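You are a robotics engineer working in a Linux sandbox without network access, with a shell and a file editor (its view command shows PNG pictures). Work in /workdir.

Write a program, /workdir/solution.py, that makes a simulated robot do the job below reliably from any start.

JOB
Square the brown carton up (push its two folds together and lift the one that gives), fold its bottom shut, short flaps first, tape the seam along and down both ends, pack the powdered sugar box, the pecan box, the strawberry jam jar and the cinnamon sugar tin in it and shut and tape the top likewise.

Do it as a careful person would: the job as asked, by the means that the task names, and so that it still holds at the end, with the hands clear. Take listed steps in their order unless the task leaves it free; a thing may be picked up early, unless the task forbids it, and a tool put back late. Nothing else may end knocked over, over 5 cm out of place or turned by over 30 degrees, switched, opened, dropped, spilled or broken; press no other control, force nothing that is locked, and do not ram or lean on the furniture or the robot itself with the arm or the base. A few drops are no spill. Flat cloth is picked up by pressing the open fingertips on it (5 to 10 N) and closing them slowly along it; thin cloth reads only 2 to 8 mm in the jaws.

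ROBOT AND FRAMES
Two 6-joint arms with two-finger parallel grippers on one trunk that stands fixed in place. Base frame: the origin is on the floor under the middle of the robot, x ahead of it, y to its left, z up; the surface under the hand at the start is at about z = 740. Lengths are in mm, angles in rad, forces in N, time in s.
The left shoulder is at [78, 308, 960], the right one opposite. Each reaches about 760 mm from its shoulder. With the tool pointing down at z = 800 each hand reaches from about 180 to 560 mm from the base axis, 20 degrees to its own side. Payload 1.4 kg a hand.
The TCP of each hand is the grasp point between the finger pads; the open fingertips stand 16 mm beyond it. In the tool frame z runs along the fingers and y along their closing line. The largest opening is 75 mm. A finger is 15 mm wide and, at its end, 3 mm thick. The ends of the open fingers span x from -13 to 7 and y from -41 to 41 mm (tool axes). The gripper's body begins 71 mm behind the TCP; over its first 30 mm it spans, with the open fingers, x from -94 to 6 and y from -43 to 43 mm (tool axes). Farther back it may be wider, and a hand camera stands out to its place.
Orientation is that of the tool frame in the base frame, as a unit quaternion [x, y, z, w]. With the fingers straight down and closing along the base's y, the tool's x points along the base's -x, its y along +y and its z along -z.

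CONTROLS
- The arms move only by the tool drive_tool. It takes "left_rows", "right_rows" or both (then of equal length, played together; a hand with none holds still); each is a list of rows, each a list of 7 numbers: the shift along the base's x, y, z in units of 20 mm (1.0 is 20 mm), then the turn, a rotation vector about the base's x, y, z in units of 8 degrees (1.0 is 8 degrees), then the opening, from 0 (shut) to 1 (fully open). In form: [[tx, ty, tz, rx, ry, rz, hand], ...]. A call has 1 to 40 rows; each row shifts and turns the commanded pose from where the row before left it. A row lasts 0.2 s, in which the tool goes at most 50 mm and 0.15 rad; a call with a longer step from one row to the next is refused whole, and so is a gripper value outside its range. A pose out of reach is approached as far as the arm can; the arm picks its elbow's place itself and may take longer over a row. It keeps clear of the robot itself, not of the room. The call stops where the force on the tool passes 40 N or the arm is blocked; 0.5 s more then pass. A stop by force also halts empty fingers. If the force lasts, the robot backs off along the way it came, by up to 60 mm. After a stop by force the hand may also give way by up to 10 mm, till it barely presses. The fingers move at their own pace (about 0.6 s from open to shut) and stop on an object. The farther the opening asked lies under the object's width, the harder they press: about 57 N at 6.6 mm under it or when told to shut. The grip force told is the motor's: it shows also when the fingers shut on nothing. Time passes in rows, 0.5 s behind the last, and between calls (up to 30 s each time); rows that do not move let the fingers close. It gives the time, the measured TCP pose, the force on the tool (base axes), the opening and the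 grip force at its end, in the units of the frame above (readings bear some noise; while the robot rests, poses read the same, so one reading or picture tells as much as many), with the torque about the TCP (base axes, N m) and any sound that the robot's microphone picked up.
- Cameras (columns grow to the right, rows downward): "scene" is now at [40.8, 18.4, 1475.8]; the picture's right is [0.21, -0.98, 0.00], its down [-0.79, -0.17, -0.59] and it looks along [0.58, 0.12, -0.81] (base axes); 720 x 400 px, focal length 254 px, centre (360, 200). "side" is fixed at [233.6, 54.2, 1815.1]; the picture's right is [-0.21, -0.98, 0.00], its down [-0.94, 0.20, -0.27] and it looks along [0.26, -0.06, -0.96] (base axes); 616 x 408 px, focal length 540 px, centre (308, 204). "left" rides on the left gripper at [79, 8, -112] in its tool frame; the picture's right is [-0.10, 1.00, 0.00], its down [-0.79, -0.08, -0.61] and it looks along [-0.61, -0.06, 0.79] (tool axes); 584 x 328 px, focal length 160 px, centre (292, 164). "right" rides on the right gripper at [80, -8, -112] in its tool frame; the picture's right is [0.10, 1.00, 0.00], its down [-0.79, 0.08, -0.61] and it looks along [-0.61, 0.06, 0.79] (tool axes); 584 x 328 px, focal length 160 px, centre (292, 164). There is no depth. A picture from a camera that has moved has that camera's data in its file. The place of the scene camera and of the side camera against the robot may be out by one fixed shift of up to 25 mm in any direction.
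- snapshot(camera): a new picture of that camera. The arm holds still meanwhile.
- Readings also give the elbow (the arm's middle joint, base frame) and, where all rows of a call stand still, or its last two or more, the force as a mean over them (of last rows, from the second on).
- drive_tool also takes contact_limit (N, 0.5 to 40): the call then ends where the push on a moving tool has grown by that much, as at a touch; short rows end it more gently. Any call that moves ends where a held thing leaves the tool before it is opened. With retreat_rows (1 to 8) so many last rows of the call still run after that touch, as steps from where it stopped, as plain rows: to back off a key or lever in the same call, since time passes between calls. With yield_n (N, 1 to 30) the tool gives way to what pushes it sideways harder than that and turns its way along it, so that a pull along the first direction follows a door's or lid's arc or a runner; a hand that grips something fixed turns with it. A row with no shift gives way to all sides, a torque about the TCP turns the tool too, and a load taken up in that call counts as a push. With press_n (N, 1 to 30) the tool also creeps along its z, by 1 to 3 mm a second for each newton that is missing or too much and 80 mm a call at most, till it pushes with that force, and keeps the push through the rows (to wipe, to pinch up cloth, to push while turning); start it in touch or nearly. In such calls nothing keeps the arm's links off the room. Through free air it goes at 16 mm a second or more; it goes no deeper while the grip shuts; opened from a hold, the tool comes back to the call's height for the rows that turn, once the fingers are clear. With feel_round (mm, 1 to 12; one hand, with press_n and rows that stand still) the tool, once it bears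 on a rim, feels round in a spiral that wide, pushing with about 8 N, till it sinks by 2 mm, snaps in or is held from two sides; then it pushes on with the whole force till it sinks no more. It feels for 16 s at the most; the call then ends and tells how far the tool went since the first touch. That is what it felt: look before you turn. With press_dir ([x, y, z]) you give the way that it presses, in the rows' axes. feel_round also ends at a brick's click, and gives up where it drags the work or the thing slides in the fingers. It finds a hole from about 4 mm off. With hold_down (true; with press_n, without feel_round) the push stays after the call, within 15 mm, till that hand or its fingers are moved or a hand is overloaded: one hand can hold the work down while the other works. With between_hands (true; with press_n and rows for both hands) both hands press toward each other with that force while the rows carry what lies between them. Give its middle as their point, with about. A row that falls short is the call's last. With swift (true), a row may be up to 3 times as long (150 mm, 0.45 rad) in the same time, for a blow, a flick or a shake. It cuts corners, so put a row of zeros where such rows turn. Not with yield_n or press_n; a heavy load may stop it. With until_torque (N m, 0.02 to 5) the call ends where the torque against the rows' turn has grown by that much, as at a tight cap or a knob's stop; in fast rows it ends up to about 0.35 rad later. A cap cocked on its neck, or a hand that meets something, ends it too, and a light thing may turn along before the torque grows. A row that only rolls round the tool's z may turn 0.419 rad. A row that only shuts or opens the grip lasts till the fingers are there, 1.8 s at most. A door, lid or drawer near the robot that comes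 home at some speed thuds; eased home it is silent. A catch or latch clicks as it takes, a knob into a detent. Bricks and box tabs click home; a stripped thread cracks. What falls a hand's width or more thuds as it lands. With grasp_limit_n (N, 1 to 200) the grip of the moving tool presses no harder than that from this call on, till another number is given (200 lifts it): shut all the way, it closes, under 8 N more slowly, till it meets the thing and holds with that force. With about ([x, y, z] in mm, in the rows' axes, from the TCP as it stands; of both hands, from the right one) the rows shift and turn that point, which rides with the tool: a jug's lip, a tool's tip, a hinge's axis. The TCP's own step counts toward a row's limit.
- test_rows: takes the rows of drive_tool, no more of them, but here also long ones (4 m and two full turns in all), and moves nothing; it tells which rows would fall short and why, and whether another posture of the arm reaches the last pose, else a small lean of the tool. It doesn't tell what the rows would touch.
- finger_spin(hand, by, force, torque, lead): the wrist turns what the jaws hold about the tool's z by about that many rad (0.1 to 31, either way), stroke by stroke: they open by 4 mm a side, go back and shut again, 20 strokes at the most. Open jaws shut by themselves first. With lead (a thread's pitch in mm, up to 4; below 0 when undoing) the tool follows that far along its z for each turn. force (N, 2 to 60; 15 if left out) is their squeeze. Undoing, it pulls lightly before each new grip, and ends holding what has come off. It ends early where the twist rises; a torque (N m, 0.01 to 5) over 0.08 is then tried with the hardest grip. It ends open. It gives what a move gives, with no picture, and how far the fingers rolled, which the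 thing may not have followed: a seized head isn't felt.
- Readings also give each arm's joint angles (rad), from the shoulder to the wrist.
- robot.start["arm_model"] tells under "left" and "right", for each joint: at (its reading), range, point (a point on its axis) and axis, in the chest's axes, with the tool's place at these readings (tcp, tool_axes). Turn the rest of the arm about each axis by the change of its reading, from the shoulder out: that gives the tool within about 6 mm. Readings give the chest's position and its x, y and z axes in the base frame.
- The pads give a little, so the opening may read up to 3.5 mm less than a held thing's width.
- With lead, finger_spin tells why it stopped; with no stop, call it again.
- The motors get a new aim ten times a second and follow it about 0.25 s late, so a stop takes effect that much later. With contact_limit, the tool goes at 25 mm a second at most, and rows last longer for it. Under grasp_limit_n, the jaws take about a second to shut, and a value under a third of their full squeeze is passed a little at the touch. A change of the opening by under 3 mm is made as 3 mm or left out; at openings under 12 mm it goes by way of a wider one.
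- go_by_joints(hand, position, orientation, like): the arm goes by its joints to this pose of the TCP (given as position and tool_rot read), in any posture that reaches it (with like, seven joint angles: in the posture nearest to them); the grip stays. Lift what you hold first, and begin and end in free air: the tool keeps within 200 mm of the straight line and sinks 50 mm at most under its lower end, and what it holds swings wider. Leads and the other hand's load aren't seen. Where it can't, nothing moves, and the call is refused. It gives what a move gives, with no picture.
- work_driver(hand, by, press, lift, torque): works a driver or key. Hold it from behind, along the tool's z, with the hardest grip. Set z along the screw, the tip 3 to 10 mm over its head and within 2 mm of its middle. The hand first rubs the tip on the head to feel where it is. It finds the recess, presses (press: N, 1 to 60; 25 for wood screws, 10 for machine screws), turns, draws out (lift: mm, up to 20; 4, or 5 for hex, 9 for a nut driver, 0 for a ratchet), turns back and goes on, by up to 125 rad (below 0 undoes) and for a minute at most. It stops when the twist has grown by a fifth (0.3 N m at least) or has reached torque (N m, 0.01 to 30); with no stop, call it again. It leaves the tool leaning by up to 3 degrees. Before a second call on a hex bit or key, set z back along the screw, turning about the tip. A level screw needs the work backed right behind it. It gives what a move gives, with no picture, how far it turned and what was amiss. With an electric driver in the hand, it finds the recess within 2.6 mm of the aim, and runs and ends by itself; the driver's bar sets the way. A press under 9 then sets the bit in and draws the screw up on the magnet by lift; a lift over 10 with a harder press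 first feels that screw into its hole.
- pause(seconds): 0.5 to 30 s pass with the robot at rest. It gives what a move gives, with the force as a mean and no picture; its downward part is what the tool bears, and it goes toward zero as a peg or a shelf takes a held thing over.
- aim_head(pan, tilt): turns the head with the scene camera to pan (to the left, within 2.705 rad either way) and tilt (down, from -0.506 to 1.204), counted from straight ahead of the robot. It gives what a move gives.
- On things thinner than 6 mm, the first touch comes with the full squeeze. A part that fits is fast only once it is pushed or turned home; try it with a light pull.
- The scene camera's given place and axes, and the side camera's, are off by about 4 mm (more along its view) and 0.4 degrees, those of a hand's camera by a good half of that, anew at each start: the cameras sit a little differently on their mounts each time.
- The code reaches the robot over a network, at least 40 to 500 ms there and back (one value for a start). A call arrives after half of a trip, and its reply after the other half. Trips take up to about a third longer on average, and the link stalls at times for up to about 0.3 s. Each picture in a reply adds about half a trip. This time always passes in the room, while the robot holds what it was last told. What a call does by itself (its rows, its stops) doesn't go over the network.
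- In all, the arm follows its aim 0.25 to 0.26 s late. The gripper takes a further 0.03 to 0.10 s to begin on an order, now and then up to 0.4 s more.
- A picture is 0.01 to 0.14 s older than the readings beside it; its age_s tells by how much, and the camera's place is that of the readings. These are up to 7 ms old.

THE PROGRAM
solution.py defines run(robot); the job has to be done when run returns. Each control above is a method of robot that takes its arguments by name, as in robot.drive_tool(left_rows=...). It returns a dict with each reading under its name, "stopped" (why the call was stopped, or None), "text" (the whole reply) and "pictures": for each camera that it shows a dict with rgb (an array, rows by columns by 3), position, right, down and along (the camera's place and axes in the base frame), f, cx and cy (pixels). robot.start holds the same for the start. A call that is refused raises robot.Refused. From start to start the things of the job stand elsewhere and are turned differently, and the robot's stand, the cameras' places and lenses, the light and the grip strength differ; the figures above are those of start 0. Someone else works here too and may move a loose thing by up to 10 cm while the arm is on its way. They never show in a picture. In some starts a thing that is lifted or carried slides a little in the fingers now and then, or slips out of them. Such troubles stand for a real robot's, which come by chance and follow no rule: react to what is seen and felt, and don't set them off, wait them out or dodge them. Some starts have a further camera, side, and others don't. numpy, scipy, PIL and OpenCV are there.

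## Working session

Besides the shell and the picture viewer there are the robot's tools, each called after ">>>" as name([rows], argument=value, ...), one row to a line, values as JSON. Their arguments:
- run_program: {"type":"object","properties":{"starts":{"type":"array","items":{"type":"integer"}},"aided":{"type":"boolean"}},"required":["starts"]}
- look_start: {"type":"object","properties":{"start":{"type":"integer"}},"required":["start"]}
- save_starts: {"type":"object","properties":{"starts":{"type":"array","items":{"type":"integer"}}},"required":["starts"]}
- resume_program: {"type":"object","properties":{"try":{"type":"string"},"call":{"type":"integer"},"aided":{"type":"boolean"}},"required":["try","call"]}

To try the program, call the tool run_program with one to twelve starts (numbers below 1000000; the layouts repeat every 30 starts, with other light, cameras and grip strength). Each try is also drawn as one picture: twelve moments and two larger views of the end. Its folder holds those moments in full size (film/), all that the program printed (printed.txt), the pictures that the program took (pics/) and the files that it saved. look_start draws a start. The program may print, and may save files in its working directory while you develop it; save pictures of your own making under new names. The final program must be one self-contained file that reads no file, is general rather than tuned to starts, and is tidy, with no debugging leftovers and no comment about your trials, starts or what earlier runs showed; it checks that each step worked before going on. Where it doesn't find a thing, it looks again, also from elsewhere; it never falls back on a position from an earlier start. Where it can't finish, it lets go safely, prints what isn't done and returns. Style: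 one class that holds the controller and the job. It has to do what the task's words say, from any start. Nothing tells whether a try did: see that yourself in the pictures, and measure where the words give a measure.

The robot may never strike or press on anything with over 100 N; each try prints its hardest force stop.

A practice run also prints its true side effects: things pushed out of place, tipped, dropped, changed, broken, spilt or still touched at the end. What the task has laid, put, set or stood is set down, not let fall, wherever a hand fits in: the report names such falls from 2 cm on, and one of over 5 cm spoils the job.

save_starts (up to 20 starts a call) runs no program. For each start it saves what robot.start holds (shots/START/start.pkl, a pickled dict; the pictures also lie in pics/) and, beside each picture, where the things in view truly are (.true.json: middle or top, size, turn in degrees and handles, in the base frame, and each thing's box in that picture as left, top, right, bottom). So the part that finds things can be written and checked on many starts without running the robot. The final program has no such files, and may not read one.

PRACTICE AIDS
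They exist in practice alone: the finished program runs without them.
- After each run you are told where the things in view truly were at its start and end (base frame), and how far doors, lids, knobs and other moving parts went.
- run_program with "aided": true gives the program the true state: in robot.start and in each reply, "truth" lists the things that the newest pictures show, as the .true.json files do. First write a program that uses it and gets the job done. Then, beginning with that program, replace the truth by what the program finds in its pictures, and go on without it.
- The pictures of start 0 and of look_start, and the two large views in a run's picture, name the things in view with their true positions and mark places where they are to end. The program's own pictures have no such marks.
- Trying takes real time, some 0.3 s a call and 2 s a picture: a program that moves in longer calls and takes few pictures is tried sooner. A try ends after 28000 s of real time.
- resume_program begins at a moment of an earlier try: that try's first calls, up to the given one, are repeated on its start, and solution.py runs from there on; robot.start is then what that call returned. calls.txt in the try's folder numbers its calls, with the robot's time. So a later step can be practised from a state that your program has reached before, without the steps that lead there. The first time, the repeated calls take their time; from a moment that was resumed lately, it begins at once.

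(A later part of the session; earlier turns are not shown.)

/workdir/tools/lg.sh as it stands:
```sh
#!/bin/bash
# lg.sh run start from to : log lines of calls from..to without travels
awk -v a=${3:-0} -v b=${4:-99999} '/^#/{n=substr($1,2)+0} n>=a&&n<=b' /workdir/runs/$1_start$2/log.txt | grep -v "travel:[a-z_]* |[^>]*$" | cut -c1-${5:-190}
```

```bash
cd /workdir && grep -n -i "take_gun\|set_gun\|trouble\|hold\|>>\|^==\|look_at tape" runs/116_start143/log.txt | cut -c1-200 | sed -n 1,140p
```

```text
1:== find the things 0 (call 0)
6:== measure the hands 0 (call 6)
15:== lay the tape gun ready 0 (call 25)
16:  #30 look_at tape  r73/55 d(4,2,-1) (17,-11,1)
17:#31 take_gun:8 r(371,57,68) e(-1,-1,-1) F(0,-1,2) w75 | c 485,-310,6 yaw -109 th 2 
18:  #32 look_at tape  r60/63 d(0,0,0) (16,-10,1)
19:#33 take_gun:11 r(372,60,28) e(-2,-1,-1) F(0,-1,2) w75 | c 485,-310,6 yaw -109 th 2 
20:#34 take_gun:14 r(374,63,29) e(0,2,0) F(0,-2,2) w22 | c 485,-310,6 yaw -109 th 2 
21:#35 take_gun:22 r(372,64,63) e(0,6,10) F(0,-1,0) w22 R(308,255,65) | c 485,-310,6 yaw -109 th 2 
22:#36 set_gun:5 r(508,42,32) e(1,-1,1) F(0,0,-1) w22 R(431,232,31) | c 485,-310,6 yaw -109 th 2 
23:#40 set_gun:7 r(510,47,25) e(3,3,4) F(0,0,0) w22 R(434,236,24) | c 485,-310,6 yaw -109 th 2 
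24:#41 set_gun:10 r(510,46,32) e(3,3,3) F(0,-1,1) w22 | c 485,-310,6 yaw -109 th 2 
25:#42 set_gun:11 r(505,40,28) e(-2,-3,-1) F(0,0,1) w75 | c 485,-310,6 yaw -109 th 2 
26:#43 set_gun:12 r(503,32,142) e(1,0,3) F(0,0,1) w75 | c 485,-310,6 yaw -109 th 2 
28:== square the carton up 0 (call 45)
57:== stand the carton up 0 (call 112)
73:== fold the short bottom flaps 0 (call 142)
83:== fold the short bottom flaps 1 (call 158)
93:== fold the long bottom flaps 0 (call 172)
134:  #241 look_at tape  r81/66 d(4,1,-1) (10,-9,0)
135:#242 take_gun:8 r(418,-260,70) e(-1,1,1) F(-1,-1,1) w75 | c 404,-240,126 yaw -59 th 92 
136:  #246 look_at tape  r79/70 d(1,-1,-1) (9,-10,0)
137:#247 take_gun:11 r(428,-260,37) e(5,1,8) F(0,0,0) w75 | c 404,-240,126 yaw -59 th 92 
138:#248 take_gun:14 r(429,-260,37) e(6,2,8) F(0,0,-1) w22 | c 404,-240,126 yaw -59 th 92 
139:#249 take_gun:22 r(409,-263,-19) e(0,2,7) F(-1,0,0) w22 R(497,-98,-29) | c 404,-240,126 yaw -59 th 92 
140:  #251 hold (6,-1,3) (0,-4,-1)
144:#266 roll_seam:6 r(93,-4,6) e(-2,-8,-5) F(0,1,-6) w22 R(90,-3,11) | c 404,-240,126 yaw -59 th 92   >>heard: rip
146:#268 roll_seam:9 r(48,3,8) e(-10,-4,-3) F(-1,0,-6) w22 R(41,3,10) | c 404,-240,126 yaw -59 th 92   >>heard: rip, rip
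148:#270 roll_seam:10 r(9,-1,7) e(-11,-7,-4) F(0,0,-5) w22 R(4,1,11) | c 404,-240,126 yaw -59 th 92   >>heard: rip
149:#271 roll_seam:11 r(124,4,63) e(-1,2,3) F(0,0,0) w22 R(119,7,66) | c 404,-240,126 yaw -59 th 92   >>heard: snap
154:== tape the bottom 0 (call 274)
155:  #276 hold (6,-1,2) (0,-5,-1)
161:#290 roll_end:7 l(-108,0,152) e(-4,0,-4) F(7,0,0) w0 r(115,0,-17) e(0,1,3) F(-6,0,0) w22 R(113,6,-14) | c 409,-243,126 yaw -61 th 92   >>heard: rip
163:#292 roll_end:10 r(120,3,-30) e(5,4,4) F(-6,-1,0) w22 R(114,4,-30) | c 411,-243,126 yaw -62 th 92   >>heard: rip
165:#294 roll_end:13 r(120,2,-46) e(5,4,4) F(-6,-1,1) w22 R(114,5,-46) | c 414,-244,128 yaw -64 th 92   >>heard: rip
167:#296 roll_end:16 l(-164,-1,157) e(1,-1,1) F(-1,0,1) w0 r(121,-2,65) e(-4,1,5) F(0,0,0) w22 R(108,1,65) | c 417,-246,126 yaw -65 th 92   >>heard: snap
170:  #298 hold (6,-1,1) (0,-5,-1)
172:#305 roll_seam:6 r(81,-5,6) e(-3,-9,-5) F(0,0,-5) w22 R(75,-5,10) | c 417,-246,126 yaw -65 th 92   >>heard: rip
174:#307 roll_seam:9 r(22,0,8) e(-13,-7,-3) F(0,0,-5) w22 R(17,1,10) | c 417,-246,126 yaw -65 th 92   >>heard: rip, rip
176:#309 roll_seam:10 r(-28,-2,6) e(-13,-10,-5) F(0,0,-6) w22 R(-31,-2,11) | c 417,-246,126 yaw -65 th 92   >>heard: rip
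177:#310 roll_seam:11 r(123,4,64) e(-2,0,4) F(0,0,0) w22 R(119,6,68) | c 417,-246,126 yaw -65 th 92   >>heard: snap
180:#313 set_gun:5 r(438,-215,-140) e(2,1,6) F(-1,0,0) w22 R(519,-45,-139) | c 417,-246,126 yaw -65 th 92 
181:#316 set_gun:7 r(440,-215,-145) e(3,1,11) F(0,0,0) w22 R(522,-44,-142) | c 417,-246,126 yaw -65 th 92 
182:#317 set_gun:10 r(439,-216,39) e(3,0,8) F(0,0,0) w22 | c 417,-246,126 yaw -65 th 92 
183:#318 set_gun:11 r(435,-216,36) e(-2,0,6) F(0,0,1) w75 | c 417,-246,126 yaw -65 th 92 
184:#319 set_gun:12 r(424,-219,146) e(-1,1,5) F(1,0,0) w75 | c 417,-246,126 yaw -65 th 92 
185:== tape the bottom 1 (call 319)
209:  #364 look_at tape  r81/79 d(-2,6,-7) (6,-10,0)
210:#365 take_gun:8 r(414,-241,74) e(0,0,5) F(0,0,0) w75 | c 415,-258,126 yaw -61 th 92 
211:  #369 look_at tape  r79/72 d(3,-4,4) (7,-9,1)
212:#370 take_gun:11 r(421,-238,36) e(2,0,7) F(0,0,0) w75 | c 415,-258,126 yaw -61 th 92 
213:#371 take_gun:14 r(421,-238,37) e(3,0,8) F(0,0,0) w22 | c 415,-258,126 yaw -61 th 92 
214:#372 take_gun:22 r(405,-242,-25) e(0,0,0) F(0,0,-1) w22 R(484,-62,-34) | c 415,-258,126 yaw -61 th 92 
215:  #374 hold (2,-1,3) (0,-5,-1)
221:#390 roll_end:7 l(-108,0,152) e(-4,0,-5) F(6,0,0) w0 r(117,-1,-16) e(2,-1,2) F(-6,0,0) w22 R(114,3,-13) | c 420,-259,126 yaw -64 th 92   >>heard: rip
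223:#392 roll_end:10 r(122,2,-32) e(7,2,2) F(-6,0,-1) w22 R(115,6,-35) | c 422,-259,126 yaw -66 th 92   >>heard: rip
225:#394 roll_end:13 r(119,0,-47) e(4,1,3) F(-6,-1,0) w22 R(115,4,-48) | c 424,-259,128 yaw -67 th 92   >>heard: rip
227:#396 roll_end:16 l(-162,2,158) e(2,2,1) F(-1,0,0) w0 r(123,-3,65) e(-2,-1,5) F(0,1,-3) w22 R(111,0,65) | c 427,-261,126 yaw -68 th 92   >>heard: snap
230:  #398 hold (2,0,2) (0,-5,-1)
232:#405 roll_seam:6 r(96,-4,7) e(1,-8,-4) F(0,1,-7) w22 R(89,-2,10) | c 427,-261,126 yaw -68 th 92   >>heard: rip
234:#407 roll_seam:9 r(26,-3,8) e(-14,-8,-3) F(0,0,-6) w22 R(22,-4,10) | c 427,-261,126 yaw -68 th 92   >>heard: rip, rip
236:#409 roll_seam:10 r(-26,-2,8) e(-11,-10,-3) F(-1,1,-7) w22 R(-29,-1,11) | c 427,-261,126 yaw -68 th 92   >>heard: rip, rip
237:#410 roll_seam:11 r(124,2,63) e(-1,-2,3) F(0,0,0) w22 R(118,5,66) | c 427,-261,126 yaw -68 th 92   >>heard: snap
240:#413 set_gun:5 r(430,-202,-139) e(1,-1,7) F(0,1,-1) w22 R(501,-23,-134) | c 427,-261,126 yaw -68 th 92 
241:#417 set_gun:7 r(433,-203,-146) e(3,-2,10) F(0,1,-1) w22 R(503,-20,-140) | c 427,-261,126 yaw -68 th 92 
242:#418 set_gun:10 r(432,-203,39) e(3,-2,8) F(0,1,0) w22 | c 427,-261,126 yaw -68 th 92 
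243:#419 set_gun:11 r(429,-203,37) e(-1,-3,7) F(1,1,0) w75 | c 427,-261,126 yaw -68 th 92 
244:#420 set_gun:12 r(416,-208,146) e(-2,-3,5) F(1,1,0) w75 | c 427,-261,126 yaw -68 th 92 
245:== tape the bottom 2 (call 420)
250:== turn the carton over 0 (call 424)
263:== pack the things 0 (call 447)
279:== pack the things 1 (call 474)
292:== pack the things 2 (call 495)
308:== pack the things 3 (call 523)
321:== pack the things 4 (call 548)
337:== pack the things 5 (call 574)
353:== fold the short top flaps 0 (call 603)
363:== fold the short top flaps 1 (call 619)
373:== fold the long top flaps 0 (call 633)
406:  #685 look_at tape  r80/75 d(6,4,-6) (7,-9,0)
407:#686 take_gun:8 r(418,-230,74) e(-2,0,5) F(0,0,1) w75 | c 419,-256,57 yaw -64 th 88 
408:  #690 look_at tape  r78/73 d(0,2,-4) (7,-10,0)
409:#691 take_gun:11 r(426,-228,38) e(1,1,9) F(0,0,1) w75 | c 419,-256,57 yaw -64 th 88 
410:#692 take_gun:14 r(427,-228,39) e(3,1,10) F(-1,0,1) w22 | c 419,-256,57 yaw -64 th 88 
411:#693 take_gun:22 r(410,-233,54) e(-1,1,10) F(0,0,-1) w22 R(487,-53,43) | c 419,-256,57 yaw -64 th 88 
412:  #695 hold (3,-1,3) (0,-5,-1)
415:#706 roll_seam:6 r(88,-7,7) e(-6,-11,-4) F(0,2,-7) w22 R(85,-3,11) | c 419,-256,57 yaw -64 th 88   >>heard: rip
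417:#708 roll_seam:9 r(43,-5,8) e(-14,-12,-3) F(-1,1,-7) w22 R(37,-4,12) | c 419,-256,57 yaw -64 th 88   >>heard: rip, rip
419:#710 roll_seam:10 r(7,-1,9) e(-13,-12,-2) F(-1,2,-7) w22 R(1,1,11) | c 419,-256,57 yaw -64 th 88   >>heard: rip
420:#711 roll_seam:11 r(122,3,65) e(-3,-4,5) F(0,1,0) w22 R(115,7,67) | c 419,-256,57 yaw -64 th 88   >>heard: snap
425:== tape the top 0 (call 714)
426:  #716 hold (3,0,3) (0,-6,-1)
431:#728 roll_end:7 l(-110,-1,83) e(-6,-1,-4) F(11,0,-4) w0 r(111,0,-17) e(-3,-4,3) F(-6,1,0) w22 R(114,7,-14) | c 418,-257,57 yaw -64 th 88   >>heard: rip
433:#730 roll_end:10 r(118,2,-31) e(3,-3,3) F(-6,1,-2) w22 R(116,5,-31) | c 418,-258,57 yaw -62 th 88   >>heard: rip
435:#732 roll_end:13 r(113,-7,-47) e(-2,-3,3) F(-6,1,-1) w22 R(115,-11,-48) | c 418,-259,57 yaw -62 th 88   >>heard: rip
437:#734 roll_end:16 l(-164,-1,88) e(0,-1,1) F(1,0,-1) w0 r(121,-6,70) e(-4,-1,10) F(0,1,-2) w22 R(116,-14,66) | c 418,-259,57 yaw -62 th 88   >>heard: snap
440:  #737 hold (4,-1,3) (0,-6,-1)
443:#746 roll_seam:6 r(77,-8,6) e(-7,-12,-5) F(0,1,-6) w22 R(70,-6,10) | c 418,-259,57 yaw -62 th 88   >>heard: rip
445:#748 roll_seam:9 r(18,-9,9) e(-17,-11,-2) F(-1,1,-7) w22 R(14,-20,11) | c 418,-259,57 yaw -62 th 88   >>heard: rip
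447:#750 roll_seam:10 r(-34,-4,7) e(-19,-17,-4) F(-1,2,-8) w22 R(-41,-4,11) | c 418,-259,57 yaw -62 th 88   >>heard: snap, rip, rip
448:#751 roll_seam:11 r(121,6,65) e(-4,-3,5) F(0,1,-1) w22 R(114,8,69) | c 418,-259,57 yaw -62 th 88   >>heard: snap
451:#754 set_gun:5 r(412,-238,-67) e(0,-2,9) F(0,1,-1) w22 R(504,-66,-60) | c 418,-259,57 yaw -62 th 88 
452:#757 set_gun:7 r(419,-235,-75) e(6,0,10) F(-1,0,0) w22 R(513,-64,-67) | c 418,-259,57 yaw -62 th 88 
453:#758 set_gun:10 r(418,-236,40) e(5,0,8) F(-1,0,1) w22 | c 418,-259,57 yaw -62 th 88 
454:#759 set_gun:11 r(411,-236,34) e(-2,-1,2) F(-1,0,2) w75 | c 418,-259,57 yaw -62 th 88 
455:#760 set_gun:12 r(398,-241,150) e(-3,-1,8) F(0,0,1) w75 | c 418,-259,57 yaw -62 th 88 
456:== tape the top 1 (call 760)
476:!! TROUBLE the carton does not show as it should
479:== find the carton again 0 (call 806)
481:== tape the top 2 (call 807)
486:  #815 look_at tape  r78/75 d(0,5,-3) (5,-8,0)
487:#816 take_gun:8 r(405,-245,77) e(-4,-4,4) F(1,1,-1) w75 | c 412,-263,57 yaw -61 th 88 
488:  #819 look_at tape  r75/75 d(7,-2,-4) (6,-8,0)
489:#820 take_gun:11 r(416,-240,44) e(3,0,11) F(0,0,0) w75 
490:#821 take_gun:14 r(421,-236,52) e(7,4,19) F(1,0,-3) w23 
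491:#822 take_gun:22 r(397,-246,53) e(-2,-2,9) F(-2,0,1) w22 R(482,-65,36) | c 413,-263,58 yaw -60 th 88 
492:  #824 hold (2,0,6) (0,-9,-1)
506:  #844 hold (3,0,4) (0,-10,-1)
516:  #858 hold (3,0,3) (0,-10,-1)
526:  #871 hold (3,0,4) (0,-10,-1)
536:  #884 hold (3,0,4) (0,-10,-1)
546:!! TROUBLE no tape shows on the end of the seam
549:#901 set_gun:5 r(399,-246,-62) e(0,-2,12) F(0,1,-1) w22 
550:#905 set_gun:7 r(401,-244,-69) e(1,0,15) F(1,0,-1) w22 
551:#906 set_gun:10 r(400,-245,45) e(0,-1,12) F(1,0,0) w22 
552:#907 set_gun:11 r(393,-245,37) e(-7,-1,4) F(1,0,1) w74 | c 412,-266,57 yaw -60 th 88 
553:#908 set_gun:12 r(384,-246,150) e(-4,1,7) F(-1,-1,2) w74 | c 412,-266,57 yaw -60 th 88 
554:== find the carton again 1 (call 909)
556:== tape the top 3 (call 910)
561:  #918 look_at tape  r81/69 d(2,-1,0) (6,-11,-1)
562:#919 take_gun:8 r(397,-247,73) e(-4,-4,4) F(0,1,1) w74 | c 412,-266,57 yaw -60 th 88 
563:  #923 look_at tape  r79/71 d(5,-1,-4) (5,-11,0)
564:#924 take_gun:11 r(418,-245,53) e(13,-1,24) F(-1,0,-1) w74 
565:#925 take_gun:14 r(417,-244,53) e(12,0,24) F(-1,0,-1) w22 
566:#926 take_gun:22 r(390,-247,52) e(-1,0,8) F(0,0,-2) w22 R(472,-70,26) | c 412,-266,57 yaw -60 th 88 
567:  #928 hold (5,0,7) (1,-10,-1)
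572:#939 roll_end:7 l(-112,0,81) e(-8,0,-6) F(15,0,-4) w0 r(115,-8,-19) e(0,-10,0) F(-9,2,0) w22 R(113,-17,-11) | c 412,-266,57 yaw -60 th 88   >>heard: rip  >>stopped in row 5 (left hand): the arm wa
573:!! TROUBLE stopped in row 5 (left hand): the arm was blocked (hand on something outside)
576:#943 travel:set_gun | c 412,-266,57 yaw -60 th 88   >>heard: snap
577:#944 set_gun:5 r(399,-241,-60) e(-1,1,10) F(-5,-2,4) w22 R(497,-71,-62) | c 412,-266,57 yaw -60 th 88 
```

```bash
cd /workdir && cat dev/y4.py; python3 dev/y4.py 116_143 look_at 230 1140 | cut -c1-220; for s in 140 141 142 143 144 145 146 147 148 149; do echo $s $(grep "take_gun:14" runs/116_start$s/log.txt | sed 's/.* e(\([^)]*\)).*/\1/' | tr '\n' ' '); done
```

```text
exec(open('/workdir/dev/rep.py').read())
np.set_printoptions(precision=1,suppress=True,linewidth=200)
P=Rep(sys.argv[1])
for k,sh in enumerate(P.S):
    if sh['cam']=='right' and sh['who'].startswith(sys.argv[2]) and int(sys.argv[3])<=sh['n']<=int(sys.argv[4]):
        P.goto(k); a=P.arm['right']; qc=P.solve('right',*a.command)[0]
        print(sh['n'],'read',P.joints('right')-a.offset,'cmd-read',qc-(P.joints('right')-a.offset),'aim-read',a.q-P.joints('right'),'trim',a.trim)
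print(a.offset, P.gun.foot, P.gun.yaw, P.gun.rest)
241 read [-62.   61.6  49.9  62.2  22.9 110.5] cmd-read [ 0.3  2.  -1.3  0.9  1.1 -0.8] aim-read [-0.1  0.1  0.1 -0.3 -0.1  0. ] trim [ 0.   0.4 -0.3  0.   0.2  0. ]
246 read [-62.3  65.7  48.5  60.   23.2 108.8] cmd-read [-0.2  2.2 -2.7  1.7  0.9 -0.2] aim-read [-0.1 -0.1  0.2 -0.2 -0.1 -0.1] trim [ 0.   0.7 -1.9  0.6  0.1  0. ]
364 read [-62.1  61.6  50.3  62.7  22.7 110.6] cmd-read [-0.3  1.5 -1.5  0.7  1.1  0.9] aim-read [ 0.1  0.  -0.5 -0.5  0.1  0. ] trim [0. 0. 0. 0. 0. 0.]
369 read [-62.   68.4  40.7  63.6  23.  107.8] cmd-read [-0.2 -1.7 -1.3 -1.2  0.9 -0.5] aim-read [-0.2  0.7  0.8  0.1  0.   0.3] trim [ 0.   0.  -1.1  0.   0.   0. ]
453 read [ 46.1  41.   80.9  63.7 -11.3 -67.7] cmd-read [-0.7  1.8 -1.2 -1.3 -1.   0.7] aim-read [ 0.   0.   0.2 -0.   0.  -0.2] trim [-0.4  0.4 -0.3  0.   0.   0. ]
458 read [ 46.   44.1  85.2  55.8 -11.1 -68. ] cmd-read [-0.6  1.6 -1.1 -0.8 -1.  -0.7] aim-read [0.1 0.3 0.  0.5 0.  0.1] trim [-0.4  0.  -0.2  0.   0.   0. ]
502 read [ 45.9  54.   60.1  76.   -7.9 -43.5] cmd-read [-0.6  1.5 -2.  -0.8 -1.  -0.6] aim-read [ 0.   0.1 -0.2  0.5  0.   0.3] trim [-0.3  0.  -0.8  0.   0.   0. ]
507 read [ 45.9  54.9  65.8  69.   -7.8 -42.9] cmd-read [-0.3  2.4 -1.7  1.4  0.6 -0.4] aim-read [ 0.1  0.9 -0.2  0.1  0.1  0.5] trim [-0.3  0.  -0.5  0.   0.   0. ]
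555 read [ 45.6  53.8  60.6  75.6  -7.9 -43.5] cmd-read [-0.5  2.4 -2.1  1.1 -0.9 -0.6] aim-read [ 0.1  0.2  0.2 -0.2  0.1  0.3] trim [-0.3  0.8 -1.2  0.   0.   0. ]
559 read [ 45.6  55.5  67.4  67.9  -7.7 -42.1] cmd-read [-0.6  2.6 -2.4  1.3  0.9 -0.9] aim-read [-0.  -0.1 -0.1 -0.2  0.1 -0. ] trim [-0.3  1.2 -1.3  0.2  0.   0. ]
582 read [ 54.6  58.3  51.3  76.5 -10.7 -69.1] cmd-read [-0.7  1.8 -1.5  0.8  0.8 -0.8] aim-read [ 0.  -0.1 -0.5 -0.5 -0.2  0. ] trim [-0.4  0.4  0.   0.   0.   0. ]
587 read [ 54.3  58.5  59.1  67.3 -11.1 -69.5] cmd-read [-0.6  2.5 -2.3  1.1 -1.  -0.7] aim-read [ 0.   0.1  0.3 -0.2  0.2  0.2] trim [-0.3  1.  -1.6  0.  -0.2  0. ]
685 read [-61.9  61.6  49.9  62.5  23.1 110.3] cmd-read [ 0.7  2.5 -1.7  0.5  0.9  1.3] aim-read [-0.  -0.   0.2 -0.7 -0.1  0.4] trim [ 0.4  1.  -0.8  0.   0.   0. ]
690 read [-62.   64.9  49.8  58.9  23.2 109.5] cmd-read [ 0.4  3.  -1.7 -0.1  0.8  1. ] aim-read [-0.   1.5 -2.6  1.2 -0.1  0.1] trim [0.3 0.  0.  0.  0.  0. ]
815 read [-62.1  59.8  52.4  61.9  23.2 110.1] cmd-read [ 0.5 -0.7 -1.5  1.3  0.9  1.1] aim-read [ 0.1  1.7 -2.5  0.  -0.1  0.2] trim [0. 0. 0. 0. 0. 0.]
819 read [-60.5  55.   70.1  35.4  19.2 108.1] cmd-read [ 0.5  3.1 -2.6  1.2  1.1  1.2] aim-read [-0.1 -0.1  0.4 -0.3  0.1  0.1] trim [ 0.4  1.7 -1.9  0.2  0.   0.2]
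918 read [-62.   60.2  50.8  62.3  22.7 110.1] cmd-read [ 0.4  2.7 -1.9  0.9 -0.6  0.8] aim-read [ 0.   1.2 -0.8 -0.3  0.4 -0. ] trim [0. 0. 0. 0. 0. 0.]
923 read [-61.6  68.9  42.1  63.2  23.3 107.8] cmd-read [-0.3  3.2 -4.   1.8  1.2 -0. ] aim-read [ 0.1 -0.3  0.4 -0.3 -0.1  0. ] trim [ 0.   2.  -3.3  0.9  0.2  0. ]
961 read [-62.   61.3  53.   62.   22.9 109.6] cmd-read [-1.   5.5 -8.1  5.3  2.3 -2.4] aim-read [ 0.1  0.  -3.   0.1  0.   0. ] trim [-0.8  4.  -4.   4.   1.2 -1.5]
966 read [-60.6  52.1  71.4  36.3  19.7 105.7] cmd-read [-0.5  4.6 -6.4  4.7  2.4 -2.3] aim-read [-0.2  3.1 -1.4 -0.5 -0.1  0.2] trim [ 0.   0.  -4.   3.9  1.4 -1.6]
1028 read [-61.8  61.   53.7  61.4  22.9 109.5] cmd-read [-0.8  5.8 -8.7  5.8  2.3 -2.4] aim-read [-0.   0.3 -3.6  0.6 -0.1  0.3] trim [-0.4  4.  -4.   4.   1.3 -1.8]
1033 read [-62.1  69.8  44.9  62.8  22.7 107.4] cmd-read [ -0.9   6.3 -11.3   7.1   2.4  -2.5] aim-read [-0.1  0.8 -6.2  1.9  0.4  0.1] trim [-0.5  4.  -4.   4.   1.1 -1.7]
1124 read [-61.1  57.2  55.   53.   41.3 -65.2] cmd-read [ 0.6 -2.3  0.6 -2.1 -2.5  1.1] aim-read [-0.1  0.1 -0.4 -0.8 -0.1  0.2] trim [ 0.3  0.   0.   0.  -1.3  0. ]
1129 read [-60.7  60.1  56.8  48.9  41.8 -66.2] cmd-read [ 0.5 -2.3  0.  -1.9 -1.7  1. ] aim-read [-0.1  0.1 -0.9  0.1 -0.2 -0.2] trim [ 0.3  0.   0.  -0.7 -0.5  0.3]
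[-0.1  1.1 -1.2 -0.3 -2.  -0.4] [ 455.7 -710.5  740. ] 11.4575292342513 (array([ 455., -715.,  740.]), 9.962059236815328)
140 4,1,1 4,0,3 3,1,3 3,3,6 3,5,6 3,0,4 -1,0,-3
141 2,-2,1 3,0,1 2,0,-2 5,3,0 1,3,1 2,0,-2
142 2,2,2 1,1,3 2,0,3 2,0,4 1,1,3 2,1,2
143 0,2,0 6,2,8 3,0,8 3,1,10 7,4,19 12,0,24 10,8,22 1,1,8 -2,0,0
144 0,-2,-2 5,0,0 3,-2,0 4,0,2 2,0,4 4,0,2 3,-3,0 -5,-1,-8
145 1,1,-1 2,1,2 1,0,2 4,0,3 3,1,3 -3,0,-3
146 2,1,1 5,0,4 7,-1,0 2,-1,3 7,3,10 4,0,2
147 1,3,3 6,2,6 3,-2,2 6,3,6 2,0,4 5,1,6 2,-1,3
148 -1,-3,-2 4,2,3 7,-1,2 4,0,5 3,1,-3 5,-1,1 5,0,5 2,-1,-2 1,0,0 4,1,6 2,-2,0 4,0,4
149 3,3,4 2,0,3 2,0,2 4,-1,5 2,0,3 2,-1,3 1,-3,0
```

```bash
cd /workdir && tools/lg.sh 116 143 930 1000 330; grep -h "stopped in row" runs/1[01]*_start*/log.txt | cut -c1-330 | sed 's/| c [^>]*//' | head -40
```

```text
#936 roll_end:4 l(-116,-2,85) e(-5,-2,-2) F(5,0,-4) w0 r(119,-2,-12) e(-3,-2,5) F(0,0,0) w22 R(114,-12,-6) | c 412,-266,57 yaw -60 th 88 
  #937 look s52 r(118,-3,-12)d(0,0,0) R(114,-12,-6) err(8,3,0,-2) 
#938 roll_end:6 l(-113,-1,79) e(-9,-1,-8) F(6,0,-4) w0 r(118,-2,-14) e(3,-4,5) F(0,1,-1) w22 R(115,-10,-7) | c 412,-266,57 yaw -60 th 88 
#939 roll_end:7 l(-112,0,81) e(-8,0,-6) F(15,0,-4) w0 r(115,-8,-19) e(0,-10,0) F(-9,2,0) w22 R(113,-17,-11) | c 412,-266,57 yaw -60 th 88   >>heard: rip  >>stopped in row 5 (left hand): the arm was blocked (hand on something outside); the commanded pose is now the m
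!! TROUBLE stopped in row 5 (left hand): the arm was blocked (hand on something outside)
#940 let_go:withdraw r(106,-5,55) e(-9,4,3) F(0,-1,-1) w22 R(104,-16,61) | c 412,-266,57 yaw -60 th 88 
#941 let_go:withdraw l(-197,1,143) e(3,0,4) F(-2,0,1) w0 R(104,-16,61) | c 412,-266,57 yaw -60 th 88 
#943 travel:set_gun | c 412,-266,57 yaw -60 th 88   >>heard: snap
#944 set_gun:5 r(399,-241,-60) e(-1,1,10) F(-5,-2,4) w22 R(497,-71,-62) | c 412,-266,57 yaw -60 th 88 
#948 set_gun:7 r(408,-242,-62) e(7,1,19) F(-3,-1,1) w22 
#949 set_gun:10 r(407,-243,52) e(6,0,16) F(-3,-1,2) w22 
#950 set_gun:11 r(399,-243,45) e(-1,-1,9) F(-2,-1,3) w74 | c 412,-266,57 yaw -60 th 88 
#951 set_gun:12 r(385,-243,152) e(-3,2,6) F(-4,-2,4) w74 | c 412,-266,57 yaw -60 th 88 
== find the carton again 2 (call 952)
  #953 look s61 err(8,3,0,-1) n=84/90 f=90/90
== tape the top 4 (call 953)
  #956 look s57 r64 r(196,61,90)d(1,3,-3) err(7,3,0,-1) 
   tape scene {} #########...
   tape scene {'end': -1} ###
   tape right {'end': 1} #..
  #961 look_at tape  r78/70 d(-6,7,-16) (4,-11,0)
#962 take_gun:8 r(396,-247,73) e(-6,-3,0) F(-4,-1,4) w74 | c 412,-266,57 yaw -60 th 88 
  #966 look_at tape  r73/84 d(6,-2,19) (5,-9,0)
#967 take_gun:11 r(415,-235,53) e(9,6,20) F(-3,-2,1) w74 
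#968 take_gun:14 r(416,-233,54) e(10,8,22) F(-3,-2,1) w24 
#969 take_gun:22 r(376,-240,29) e(-16,5,-15) F(-7,-4,9) w22 R(452,-66,-5) | c 412,-266,57 yaw -60 th 88 
  #971 hold (0,0,0) (0,0,0)
  #978 look s53 l69 r(146,1,-24)d(5,2,-5) l(-146,1,86)d(-2,-1,-1) R(146,35,-5) err(7,3,0,-1) 
#980 roll_end:4 l(-112,1,87) e(-1,1,0) F(1,0,0) w0 r(116,2,-17) e(-6,2,1) F(1,-1,0) w22 R(117,32,1) | c 412,-266,57 yaw -60 th 88 
  #981 look s52 r(113,3,-17)d(0,0,0) R(117,32,1) err(9,3,0,-3) 
#982 roll_end:6 l(-112,2,78) e(-8,2,-9) F(3,0,-1) w0 r(110,1,-16) e(-5,3,2) F(1,-1,1) w22 R(110,31,3) | c 413,-267,57 yaw -60 th 88 
#983 roll_end:7 l(-111,3,80) e(-7,3,-7) F(8,0,-1) w0 r(101,4,-15) e(-14,6,3) F(-5,-1,-1) w22 R(110,33,4) | c 413,-268,57 yaw -59 th 88 
  #984 look s53 r(99,4,-15)d(0,0,0) R(110,33,4) err(9,3,0,-2) 
#985 roll_end:10 r(6,-10,-6) e(-109,-6,28) F(-1,-1,-4) w22 R(-13,22,11) | c 424,-289,57 yaw -59 th 88 
  #986 look s46 r(-15,-9,-6)d(0,0,0) R(-13,22,11) err(6,3,0,3) 
!! TROUBLE the roller has slipped off the end wall
#987 let_go:withdraw r(-25,-4,66) e(-10,5,2) F(1,-2,1) w22 R(-25,24,84) | c 424,-289,57 yaw -59 th 88 
#988 let_go:withdraw l(-190,9,175) e(3,3,4) F(0,0,0) w0 R(-25,23,84) | c 424,-289,57 yaw -59 th 88 
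#991 set_gun:5 r(376,-243,-58) e(4,6,20) F(-5,-3,4) w22 R(467,-78,-82) | c 424,-288,57 yaw -59 th 88 
#995 set_gun:7 r(384,-244,-58) e(10,5,30) F(-2,-1,-1) w22 R(471,-71,-77) | c 424,-288,57 yaw -59 th 88 
#996 set_gun:10 r(383,-245,56) e(10,4,27) F(-2,-1,0) w22 | c 424,-288,57 yaw -59 th 88 
#997 set_gun:11 r(370,-257,36) e(-3,-8,7) F(-3,-1,9) w75 | c 424,-288,57 yaw -59 th 88 
#998 set_gun:12 r(355,-260,138) e(-6,-8,-1) F(-5,-1,11) w75 | c 424,-288,57 yaw -59 th 88 
== find the carton again 3 (call 999)
  #1000 look s52 err(8,2,0,-1) n=90/90 f=90/90
== tape the top 5 (call 1000)
  #1009 look s43 l69 r58 l(-131,1,88)d(0,0,0) r(128,2,75)d(1,2,2) err(8,1,-1,0) 
#194 travel:line_up l(-147,-56,223) e(-2,18,-12) F(-2,-3,2) w44 r(38,17,192) e(-32,-3,7) F(6,1,-17) w10 >>stopped in row 12 (right hand): the force on the tool passed its limit at 40 N (the readings are from after th
!! TROUBLE stopped in row 12 (right hand): the force on the tool passed its limit at 40 N 
#179 travel:line_up l(-145,-57,223) e(0,14,-12) F(-8,-3,4) w44 r(32,13,188) e(-38,-7,4) F(6,1,-15) w10 >>stopped in row 12 (right hand): the force on the tool passed its limit at 40 N (the readings are from after th
!! TROUBLE stopped in row 12 (right hand): the force on the tool passed its limit at 40 N 
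#357 fold_longs:16 l(-58,11,185) e(2,11,1) F(0,-1,-9) w30 r(68,-5,189) e(-2,-5,4) F(0,1,-1) w52 >>stopped in row 8 (left hand): the arm was blocked (hand on something outside); the commanded pose is now the m
!! TROUBLE stopped in row 8 (left hand): the arm was blocked (hand on something outside); the commanded pose is now the measured one
#168 travel:line_up l(-148,-56,220) e(-3,16,-14) F(1,-3,1) w44 r(37,15,190) e(-33,-4,5) F(5,1,-17) w0 >>stopped in row 12 (right hand): the force on the tool passed its limit at 40 N (the readings are from after th
!! TROUBLE stopped in row 12 (right hand): the force on the tool passed its limit at 40 N 
#210 travel:line_up l(-147,-49,218) e(-2,23,-17) F(-7,-4,4) w44 r(33,15,194) e(-37,-5,10) F(6,2,-20) w0 >>stopped in row 12 (right hand): the force on the tool passed its limit at 40 N (the readings are from after th
!! TROUBLE stopped in row 12 (right hand): the force on the tool passed its limit at 40 N 
#217 settle:line_up l(-149,-68,226) e(-4,2,-9) F(5,-1,0) w44 r(34,14,187) e(-36,-6,3) F(6,1,-16) w0 >>stopped in row 3 (right hand): the force on the tool passed its limit at 40 N (the readings are from after the
!! TROUBLE stopped in row 3 (right hand): the force on the tool passed its limit at 40 N 
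#255 fold_longs:13 l(-51,11,188) e(9,11,3) F(0,-1,-10) w30 r(74,-7,196) e(-3,-7,16) F(0,3,-5) w44 >>stopped in row 8 (left hand): the arm was blocked (hand on something outside); the commanded pose is now the m
!! TROUBLE stopped in row 8 (left hand): the arm was blocked (hand on something outside); the commanded pose is now the measured one
#294 fold_longs:13 l(-59,-1,185) e(1,-1,1) F(-1,0,-8) w30 r(77,-3,196) e(0,-3,17) F(0,2,-5) w44 >>stopped in row 8 (left hand): the arm was blocked (hand on something outside); the commanded pose is now the m
!! TROUBLE stopped in row 8 (left hand): the arm was blocked (hand on something outside); the commanded pose is now the measured one
#649 fold_short:11 l(-617,290,251) e(1,-1,1) F(0,0,-1) w75 r(-69,-32,62) e(4,-2,1) F(0,0,-4) w37 >>stopped in row 17 (right hand): the held thing left the tool; the commanded pose is now the measured one
#216 take_gun:21 l(-48,0,187) e(4,1,2) F(-3,0,-5) w30 r(426,-259,-54) e(18,13,-28) F(-8,-3,-2) w0 R(508,-99,-149) >>stopped in row 6 (right hand): the held thing left the tool; the commanded pose is now the measured one
!! TROUBLE stopped in row 6 (right hand): the held thing left the tool; the commanded pose is now the measured one
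#619 pick:17 l(-698,142,243) e(-10,-3,-7) F(3,1,2) w0 r(-196,28,101) e(2,-1,4) F(0,0,0) w27 jar(-202,29,26) h4,44 >>stopped in row 7 (right hand): the held thing left the tool; the commanded pose is now the measured one
#222 travel:line_up l(-117,-1,255) e(27,-1,99) F(89,1,-63) w0 r(147,12,-19) e(2,12,-1) F(0,-2,-1) w0 R(234,-8,-72) >>stopped in row 1 (right hand): the held thing left the tool; the commanded pose is now the measured one
!! TROUBLE stopped in row 1 (right hand): the held thing left the tool; the commanded pose is now the measured one
#369 take_gun:21 l(-138,-37,171) e(-1,-1,1) F(3,0,-1) w0 r(385,-137,-55) e(9,14,-30) F(-9,-6,-1) w0 R(400,47,-149) >>stopped in row 6 (right hand): the held thing left the tool; the commanded pose is now the measured one
!! TROUBLE stopped in row 6 (right hand): the held thing left the tool; the commanded pose is now the measured one
#221 take_gun:21 l(-55,-1,187) e(4,1,3) F(-3,0,-5) w30 r(410,-283,-56) e(18,11,-31) F(-7,-2,-3) w0 R(502,-120,-150) >>stopped in row 6 (right hand): the held thing left the tool; the commanded pose is now the measured one
!! TROUBLE stopped in row 6 (right hand): the held thing left the tool; the commanded pose is now the measured one
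#384 take_gun:21 l(-152,11,150) e(-10,-1,-7) F(5,0,-1) w0 r(394,-264,-49) e(19,11,-24) F(-7,-2,-4) w0 R(489,-103,-149) >>stopped in row 7 (right hand): the held thing left the tool; the commanded pose is now the measured one
!! TROUBLE stopped in row 7 (right hand): the held thing left the tool; the commanded pose is now the measured one
#536 pick:17 l(-215,219,86) e(5,4,1) F(-1,-1,0) w29 r(156,-181,248) e(-1,-1,-2) F(0,0,2) w61 pecan(-221,217,20) h4,32 >>stopped in row 6 (left hand): the held thing left the tool; the commanded pose is now the measured one
#810 take_gun:21 l(-55,6,118) e(5,6,3) F(-3,-1,-5) w30 r(443,-199,18) e(16,17,-26) F(-7,-5,-3) w0 R(494,-22,-79) >>stopped in row 6 (right hand): the held thing left the tool; the commanded pose is now the measured one
!! TROUBLE stopped in row 6 (right hand): the held thing left the tool; the commanded pose is now the measured one
#518 pick:17 l(-606,281,249) e(-5,-2,-1) F(1,0,0) w72 r(-194,79,100) e(0,5,7) F(0,0,-3) w33 jar(-200,88,22) h0,44 >>stopped in row 7 (right hand): the held thing left the tool; the commanded pose is now the measured one
#566 travel:relay l(-220,101,82) e(-24,49,3) F(5,-11,-23) w23 r(146,-200,249) e(0,-2,-1) F(0,0,1) w61 tin(-247,140,20) h0,40 >>stopped in row 13 (left hand): the held thing left the tool; the commanded pose is now the measured one
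#211 take_gun:21 l(-55,2,189) e(5,4,5) F(-1,0,-7) w30 r(379,-157,-46) e(17,15,-21) F(-6,-4,-4) w0 R(434,3,-149) >>stopped in row 7 (right hand): the held thing left the tool; the commanded pose is now the measured one
!! TROUBLE stopped in row 7 (right hand): the held thing left the tool; the commanded pose is now the measured one
#353 take_gun:21 l(-154,16,149) e(-9,-3,-10) F(0,0,2) w0 r(383,-138,13) e(8,12,39) F(0,0,-7) w0 R(416,29,-146) >>stopped in row 12 (right hand): the held thing left the tool; the commanded pose is now the measured one
!! TROUBLE stopped in row 12 (right hand): the held thing left the tool; the commanded pose is now the measured one
#514 pick:17 l(-316,252,101) e(1,0,4) F(0,0,-1) w27 r(147,-199,247) e(2,0,-3) F(-1,0,2) w75 jar(-317,246,26) h4,44 >>stopped in row 6 (left hand): the held thing left the tool; the commanded pose is now the measured one
#361 take_gun:21 l(-141,-30,168) e(0,-1,1) F(1,0,0) w0 r(421,-202,-48) e(15,17,-23) F(-8,-5,-2) w0 R(478,-24,-149) >>stopped in row 7 (right hand): the held thing left the tool; the commanded pose is now the measured one
!! TROUBLE stopped in row 7 (right hand): the held thing left the tool; the commanded pose is now the measured one
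```

```bash
cd /workdir && sed -n '/    def pick(/,/    def [a-oq-z]/p' src/h_pack.py; grep -n "HOLD\|ROLLER =\|GUN_PARTS =" -A2 src/a_head.py; sed -n '/def line_up/,/def tape_shows/p' src/c_things.py; tools/lg.sh 116 143 807 900 230
```

```text
    def pick(self, thing, hand, rot):
        """Comes down over a thing, looking twice, grips it lightly and lifts it."""
        low = self.on_thing(thing, rot)
        self.travel(hand, moved(low, UP * 60))
        for up, slack in ((60, 35), (22, 14)):
            self.go(8, **{hand: moved(low, UP * up)})
            yaw = thing.yaw
            if self.look_at(thing, hand) > slack:
                raise Trouble(f'the {thing.name} has been moved')
            low = self.on_thing(thing, rot_z(thing.yaw - yaw) @ low.rot)
        self.go(6, **{hand: [moved(low, UP * 20), low]})
        if np.linalg.norm(self.where(hand) - low.point) > 5:
            self.settle(hand)
        self.go(rows=7, squeeze=20, **{hand: way(grip=0)})
        if np.abs(self.width(hand) + 1.5 - thing.size[[0, 2 * bool(thing.period)]]).min() > 6 + 20 * abs(rot[2, 1]):
            raise Trouble(f'the fingers have missed the {thing.name}')
        thing.held, thing.grasp = hand, low.rot
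        self.load(hand, [self.thing_block(thing)], (1.2, thing.foot))
        self.go(10, **{hand: moved(low, UP * 60, grip=0)})

    def relay(self, thing):
195:GUN_PARTS = (((-153, -28, 16), (-20, -6, 42)), ((-21, -46, 0), (87, 62, 58)),
196-             ((87, -63, 0), (154, -22, 58)))
197:ROLLER = vec(143, -52, 29)
198-
199-# Its red handle and core, and the tool's pose on the handle for taping and for just moving it.
--
202:TAPING_HOLD = way(vec(-50, -17, 29), rot_y(-22) @ frame(-UP, vec(1, 0, 0)))
203:MOVING_HOLDS = [way(vec(-68, -17, 29), tool(0, tilt, camera))
204-                for tilt, camera in ((42, 180), (28, 180), (12, 180), (12, 0), (-15, 0))]
205-
    def line_up(self, **ways):
        """Takes hands to waypoints close to the carton, and puts them right by what the cameras show."""
        for hand, w in ways.items():
            if np.linalg.norm(self.aim(hand).point - w.point) > 45:
                self.travel(hand, w)
        for _ in range(3):
            old = self.carton
            self.go(10, **ways)
            self.settle(*ways)
            self.look(*ways)
            if np.linalg.norm(self.carton.foot - old.foot) > 30 or abs(self.carton.yaw - old.yaw) > 12:
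                raise Trouble('the carton is not where it was')
            ways = {hand: self.carried(w, old) for hand, w in ways.items()}
            miss = max(np.linalg.norm(self.aim(hand).point - w.point) for hand, w in ways.items())
            if miss < 9:
                break
        if miss > 3:
            self.go(10, **ways)

    def tape_shows(self, camera, xs=(), end=0):
#816 take_gun:8 r(405,-245,77) e(-4,-4,4) F(1,1,-1) w75 | c 412,-263,57 yaw -61 th 88 
  #819 look_at tape  r75/75 d(7,-2,-4) (6,-8,0)
#820 take_gun:11 r(416,-240,44) e(3,0,11) F(0,0,0) w75 
#821 take_gun:14 r(421,-236,52) e(7,4,19) F(1,0,-3) w23 
#822 take_gun:22 r(397,-246,53) e(-2,-2,9) F(-2,0,1) w22 R(482,-65,36) | c 413,-263,58 yaw -60 th 88 
  #824 hold (2,0,6) (0,-9,-1)
  #831 look s46 l71 r(136,-3,-16)d(-1,0,1) l(-144,-2,90)d(-1,-1,-1) R(138,-10,-14) err(9,4,-1,-1) 
#833 roll_end:4 l(-114,0,86) e(-3,0,-1) F(3,0,-2) w0 r(118,-3,-11) e(-4,-3,7) F(0,1,-2) w22 R(119,-12,-9) | c 412,-263,57 yaw -60 th 88 
  #834 look s48 r(119,0,-9)d(0,3,1) R(119,-12,-9) err(9,3,0,0) 
#835 roll_end:6 l(-111,0,82) e(-7,0,-5) F(7,0,-5) w0 r(114,-4,-17) e(-1,-4,5) F(0,1,-1) w22 R(115,-16,-16) | c 413,-263,57 yaw -60 th 88 
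#836 roll_end:7 l(-109,1,85) e(-5,1,-2) F(13,0,-4) w0 r(103,-6,-17) e(-12,-6,5) F(-7,1,-1) w22 R(114,-16,-17) | c 413,-263,57 yaw -60 th 88 
  #837 look s46 r(108,-6,-15)d(3,0,2) R(114,-16,-17) err(7,3,0,0) 
#838 roll_end:10 r(114,-1,-32) e(-1,-5,2) F(-8,1,-1) w22 R(114,-13,-28) | c 413,-265,57 yaw -60 th 88 
  #839 look s52 r(113,-2,-32)d(1,-2,0) R(114,-13,-28) err(8,3,0,0) 
#840 roll_end:13 r(115,0,-48) e(0,-6,3) F(-8,1,-2) w22 R(115,-12,-45) | c 412,-265,57 yaw -60 th 88 
#841 roll_end:14 l(-120,0,89) e(-1,0,2) F(3,0,-2) w0 r(130,1,-37) e(-5,-4,5) F(0,0,0) w22 R(119,-11,-34) | c 412,-266,57 yaw -60 th 88 
#842 roll_end:16 l(-164,0,89) e(0,0,2) F(2,0,-2) w0 r(120,2,70) e(-5,-3,10) F(0,1,-1) w22 R(110,-14,73) | c 412,-266,57 yaw -60 th 88 
  #843 look s54 R(109,-14,73) err(7,3,0,-1) 
   tape scene {} .
  #844 hold (3,0,4) (0,-10,-1)
  #849 look s56 r(87,-9,38)d(-1,-5,-2) R(80,-18,41) err(8,3,0,-1) 
#851 roll_seam:6 r(90,-9,5) e(-5,-14,-6) F(0,1,-7) w22 R(80,-18,12) | c 412,-266,57 yaw -60 th 88 
  #852 look s54 r(90,-9,5)d(0,0,0) R(80,-18,12) err(8,3,0,-1) 
#853 roll_seam:9 r(22,-6,6) e(-18,-17,-5) F(0,1,-7) w22 R(12,-15,12) | c 412,-266,57 yaw -60 th 88 
  #854 look s52 r(19,-3,5)d(-2,3,-1) R(12,-15,12) err(8,3,0,-1) 
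#855 roll_seam:10 r(-31,-4,5) e(-16,-17,-6) F(-1,1,-7) w22 R(-38,-16,11) | c 412,-266,57 yaw -60 th 88 
#856 roll_seam:11 r(121,4,65) e(-4,-4,5) F(0,1,0) w22 R(112,-8,72) | c 412,-266,57 yaw -60 th 88 
  #857 look s54 R(112,-8,72) err(7,3,0,-1) 
   tape scene {} ..
  #858 hold (3,0,3) (0,-10,-1)
  #863 look s54 r(91,-4,31)d(0,0,0) R(85,-18,37) err(8,3,0,-1) 
#864 roll_seam:6 r(89,-11,3) e(-6,-17,-8) F(0,2,-11) w22 R(82,-21,11) | c 412,-266,57 yaw -60 th 88 
  #865 look s53 r(91,-9,4)d(1,2,1) R(82,-21,11) err(7,3,0,-1) 
#866 roll_seam:9 r(26,-4,6) e(-14,-16,-5) F(-1,1,-9) w22 R(16,-18,12) | c 412,-266,57 yaw -60 th 88 
  #867 look s52 r(24,-7,3)d(-1,-4,-2) R(16,-18,12) err(8,3,0,-1) 
#868 roll_seam:10 r(-32,-5,3) e(-17,-20,-8) F(-1,1,-9) w22 R(-37,-17,11) | c 412,-266,57 yaw -60 th 88 
#869 roll_seam:11 r(121,5,64) e(-4,-4,4) F(0,0,0) w22 R(113,-3,71) | c 412,-266,57 yaw -60 th 88 
  #870 look s53 R(113,-3,71) err(7,3,0,-1) 
   tape scene {} ..
  #871 hold (3,0,4) (0,-10,-1)
  #876 look s55 r(95,-1,39)d(2,0,2) R(85,-14,45) err(8,3,0,-1) 
#877 roll_seam:6 r(90,-11,3) e(-5,-17,-8) F(0,1,-10) w22 R(80,-21,12) | c 412,-266,57 yaw -60 th 88 
  #878 look s54 r(91,-10,3)d(0,0,0) R(80,-21,12) err(7,3,0,-1) 
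#879 roll_seam:9 r(27,-4,4) e(-13,-17,-7) F(-1,1,-10) w22 R(18,-16,12) | c 412,-266,57 yaw -60 th 88 
  #880 look s51 r(26,-3,4)d(0,1,0) R(18,-16,12) err(7,3,0,-1) 
#881 roll_seam:10 r(-28,-3,5) e(-13,-19,-6) F(-1,2,-11) w22 R(-37,-17,12) | c 412,-266,57 yaw -60 th 88 
#882 roll_seam:11 r(121,5,65) e(-4,-4,5) F(0,0,1) w22 R(112,-5,70) | c 412,-266,57 yaw -60 th 88 
  #883 look s53 R(111,-5,71) err(7,3,0,-1) 
   tape scene {} ..
  #884 hold (3,0,4) (0,-10,-1)
  #889 look s54 r(95,1,38)d(0,0,0) R(87,-11,42) err(8,3,0,-1) 
#890 roll_seam:6 r(85,-9,3) e(-10,-16,-8) F(0,1,-10) w22 R(78,-20,12) | c 412,-266,57 yaw -60 th 88 
  #891 look s54 r(86,-9,3)d(0,0,0) R(78,-20,12) err(7,3,0,-1) 
#892 roll_seam:9 r(26,-4,4) e(-14,-17,-7) F(-1,1,-9) w22 R(19,-18,11) | c 412,-266,57 yaw -60 th 88 
  #893 look s52 r(26,-5,4)d(1,-1,0) R(19,-18,11) err(8,3,0,-1) 
#894 roll_seam:10 r(-30,-4,4) e(-15,-19,-7) F(-1,1,-10) w22 R(-38,-16,12) | c 412,-266,57 yaw -60 th 88 
#895 roll_seam:11 r(120,5,64) e(-5,-4,4) F(0,0,1) w22 R(113,-4,70) | c 412,-266,57 yaw -60 th 88 
  #896 look s54 R(112,-4,70) err(7,3,0,-1) 
   tape scene {} ..
!! TROUBLE no tape shows on the end of the seam
#897 let_go:withdraw r(100,-6,106) e(-18,-10,-24) F(0,0,0) w22 R(94,-18,114) | c 412,-266,57 yaw -60 th 88 
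#898 let_go:withdraw l(-256,7,151) e(-1,0,2) F(6,0,-4) w0 R(93,-19,115) | c 412,-266,57 yaw -60 th 88 
```

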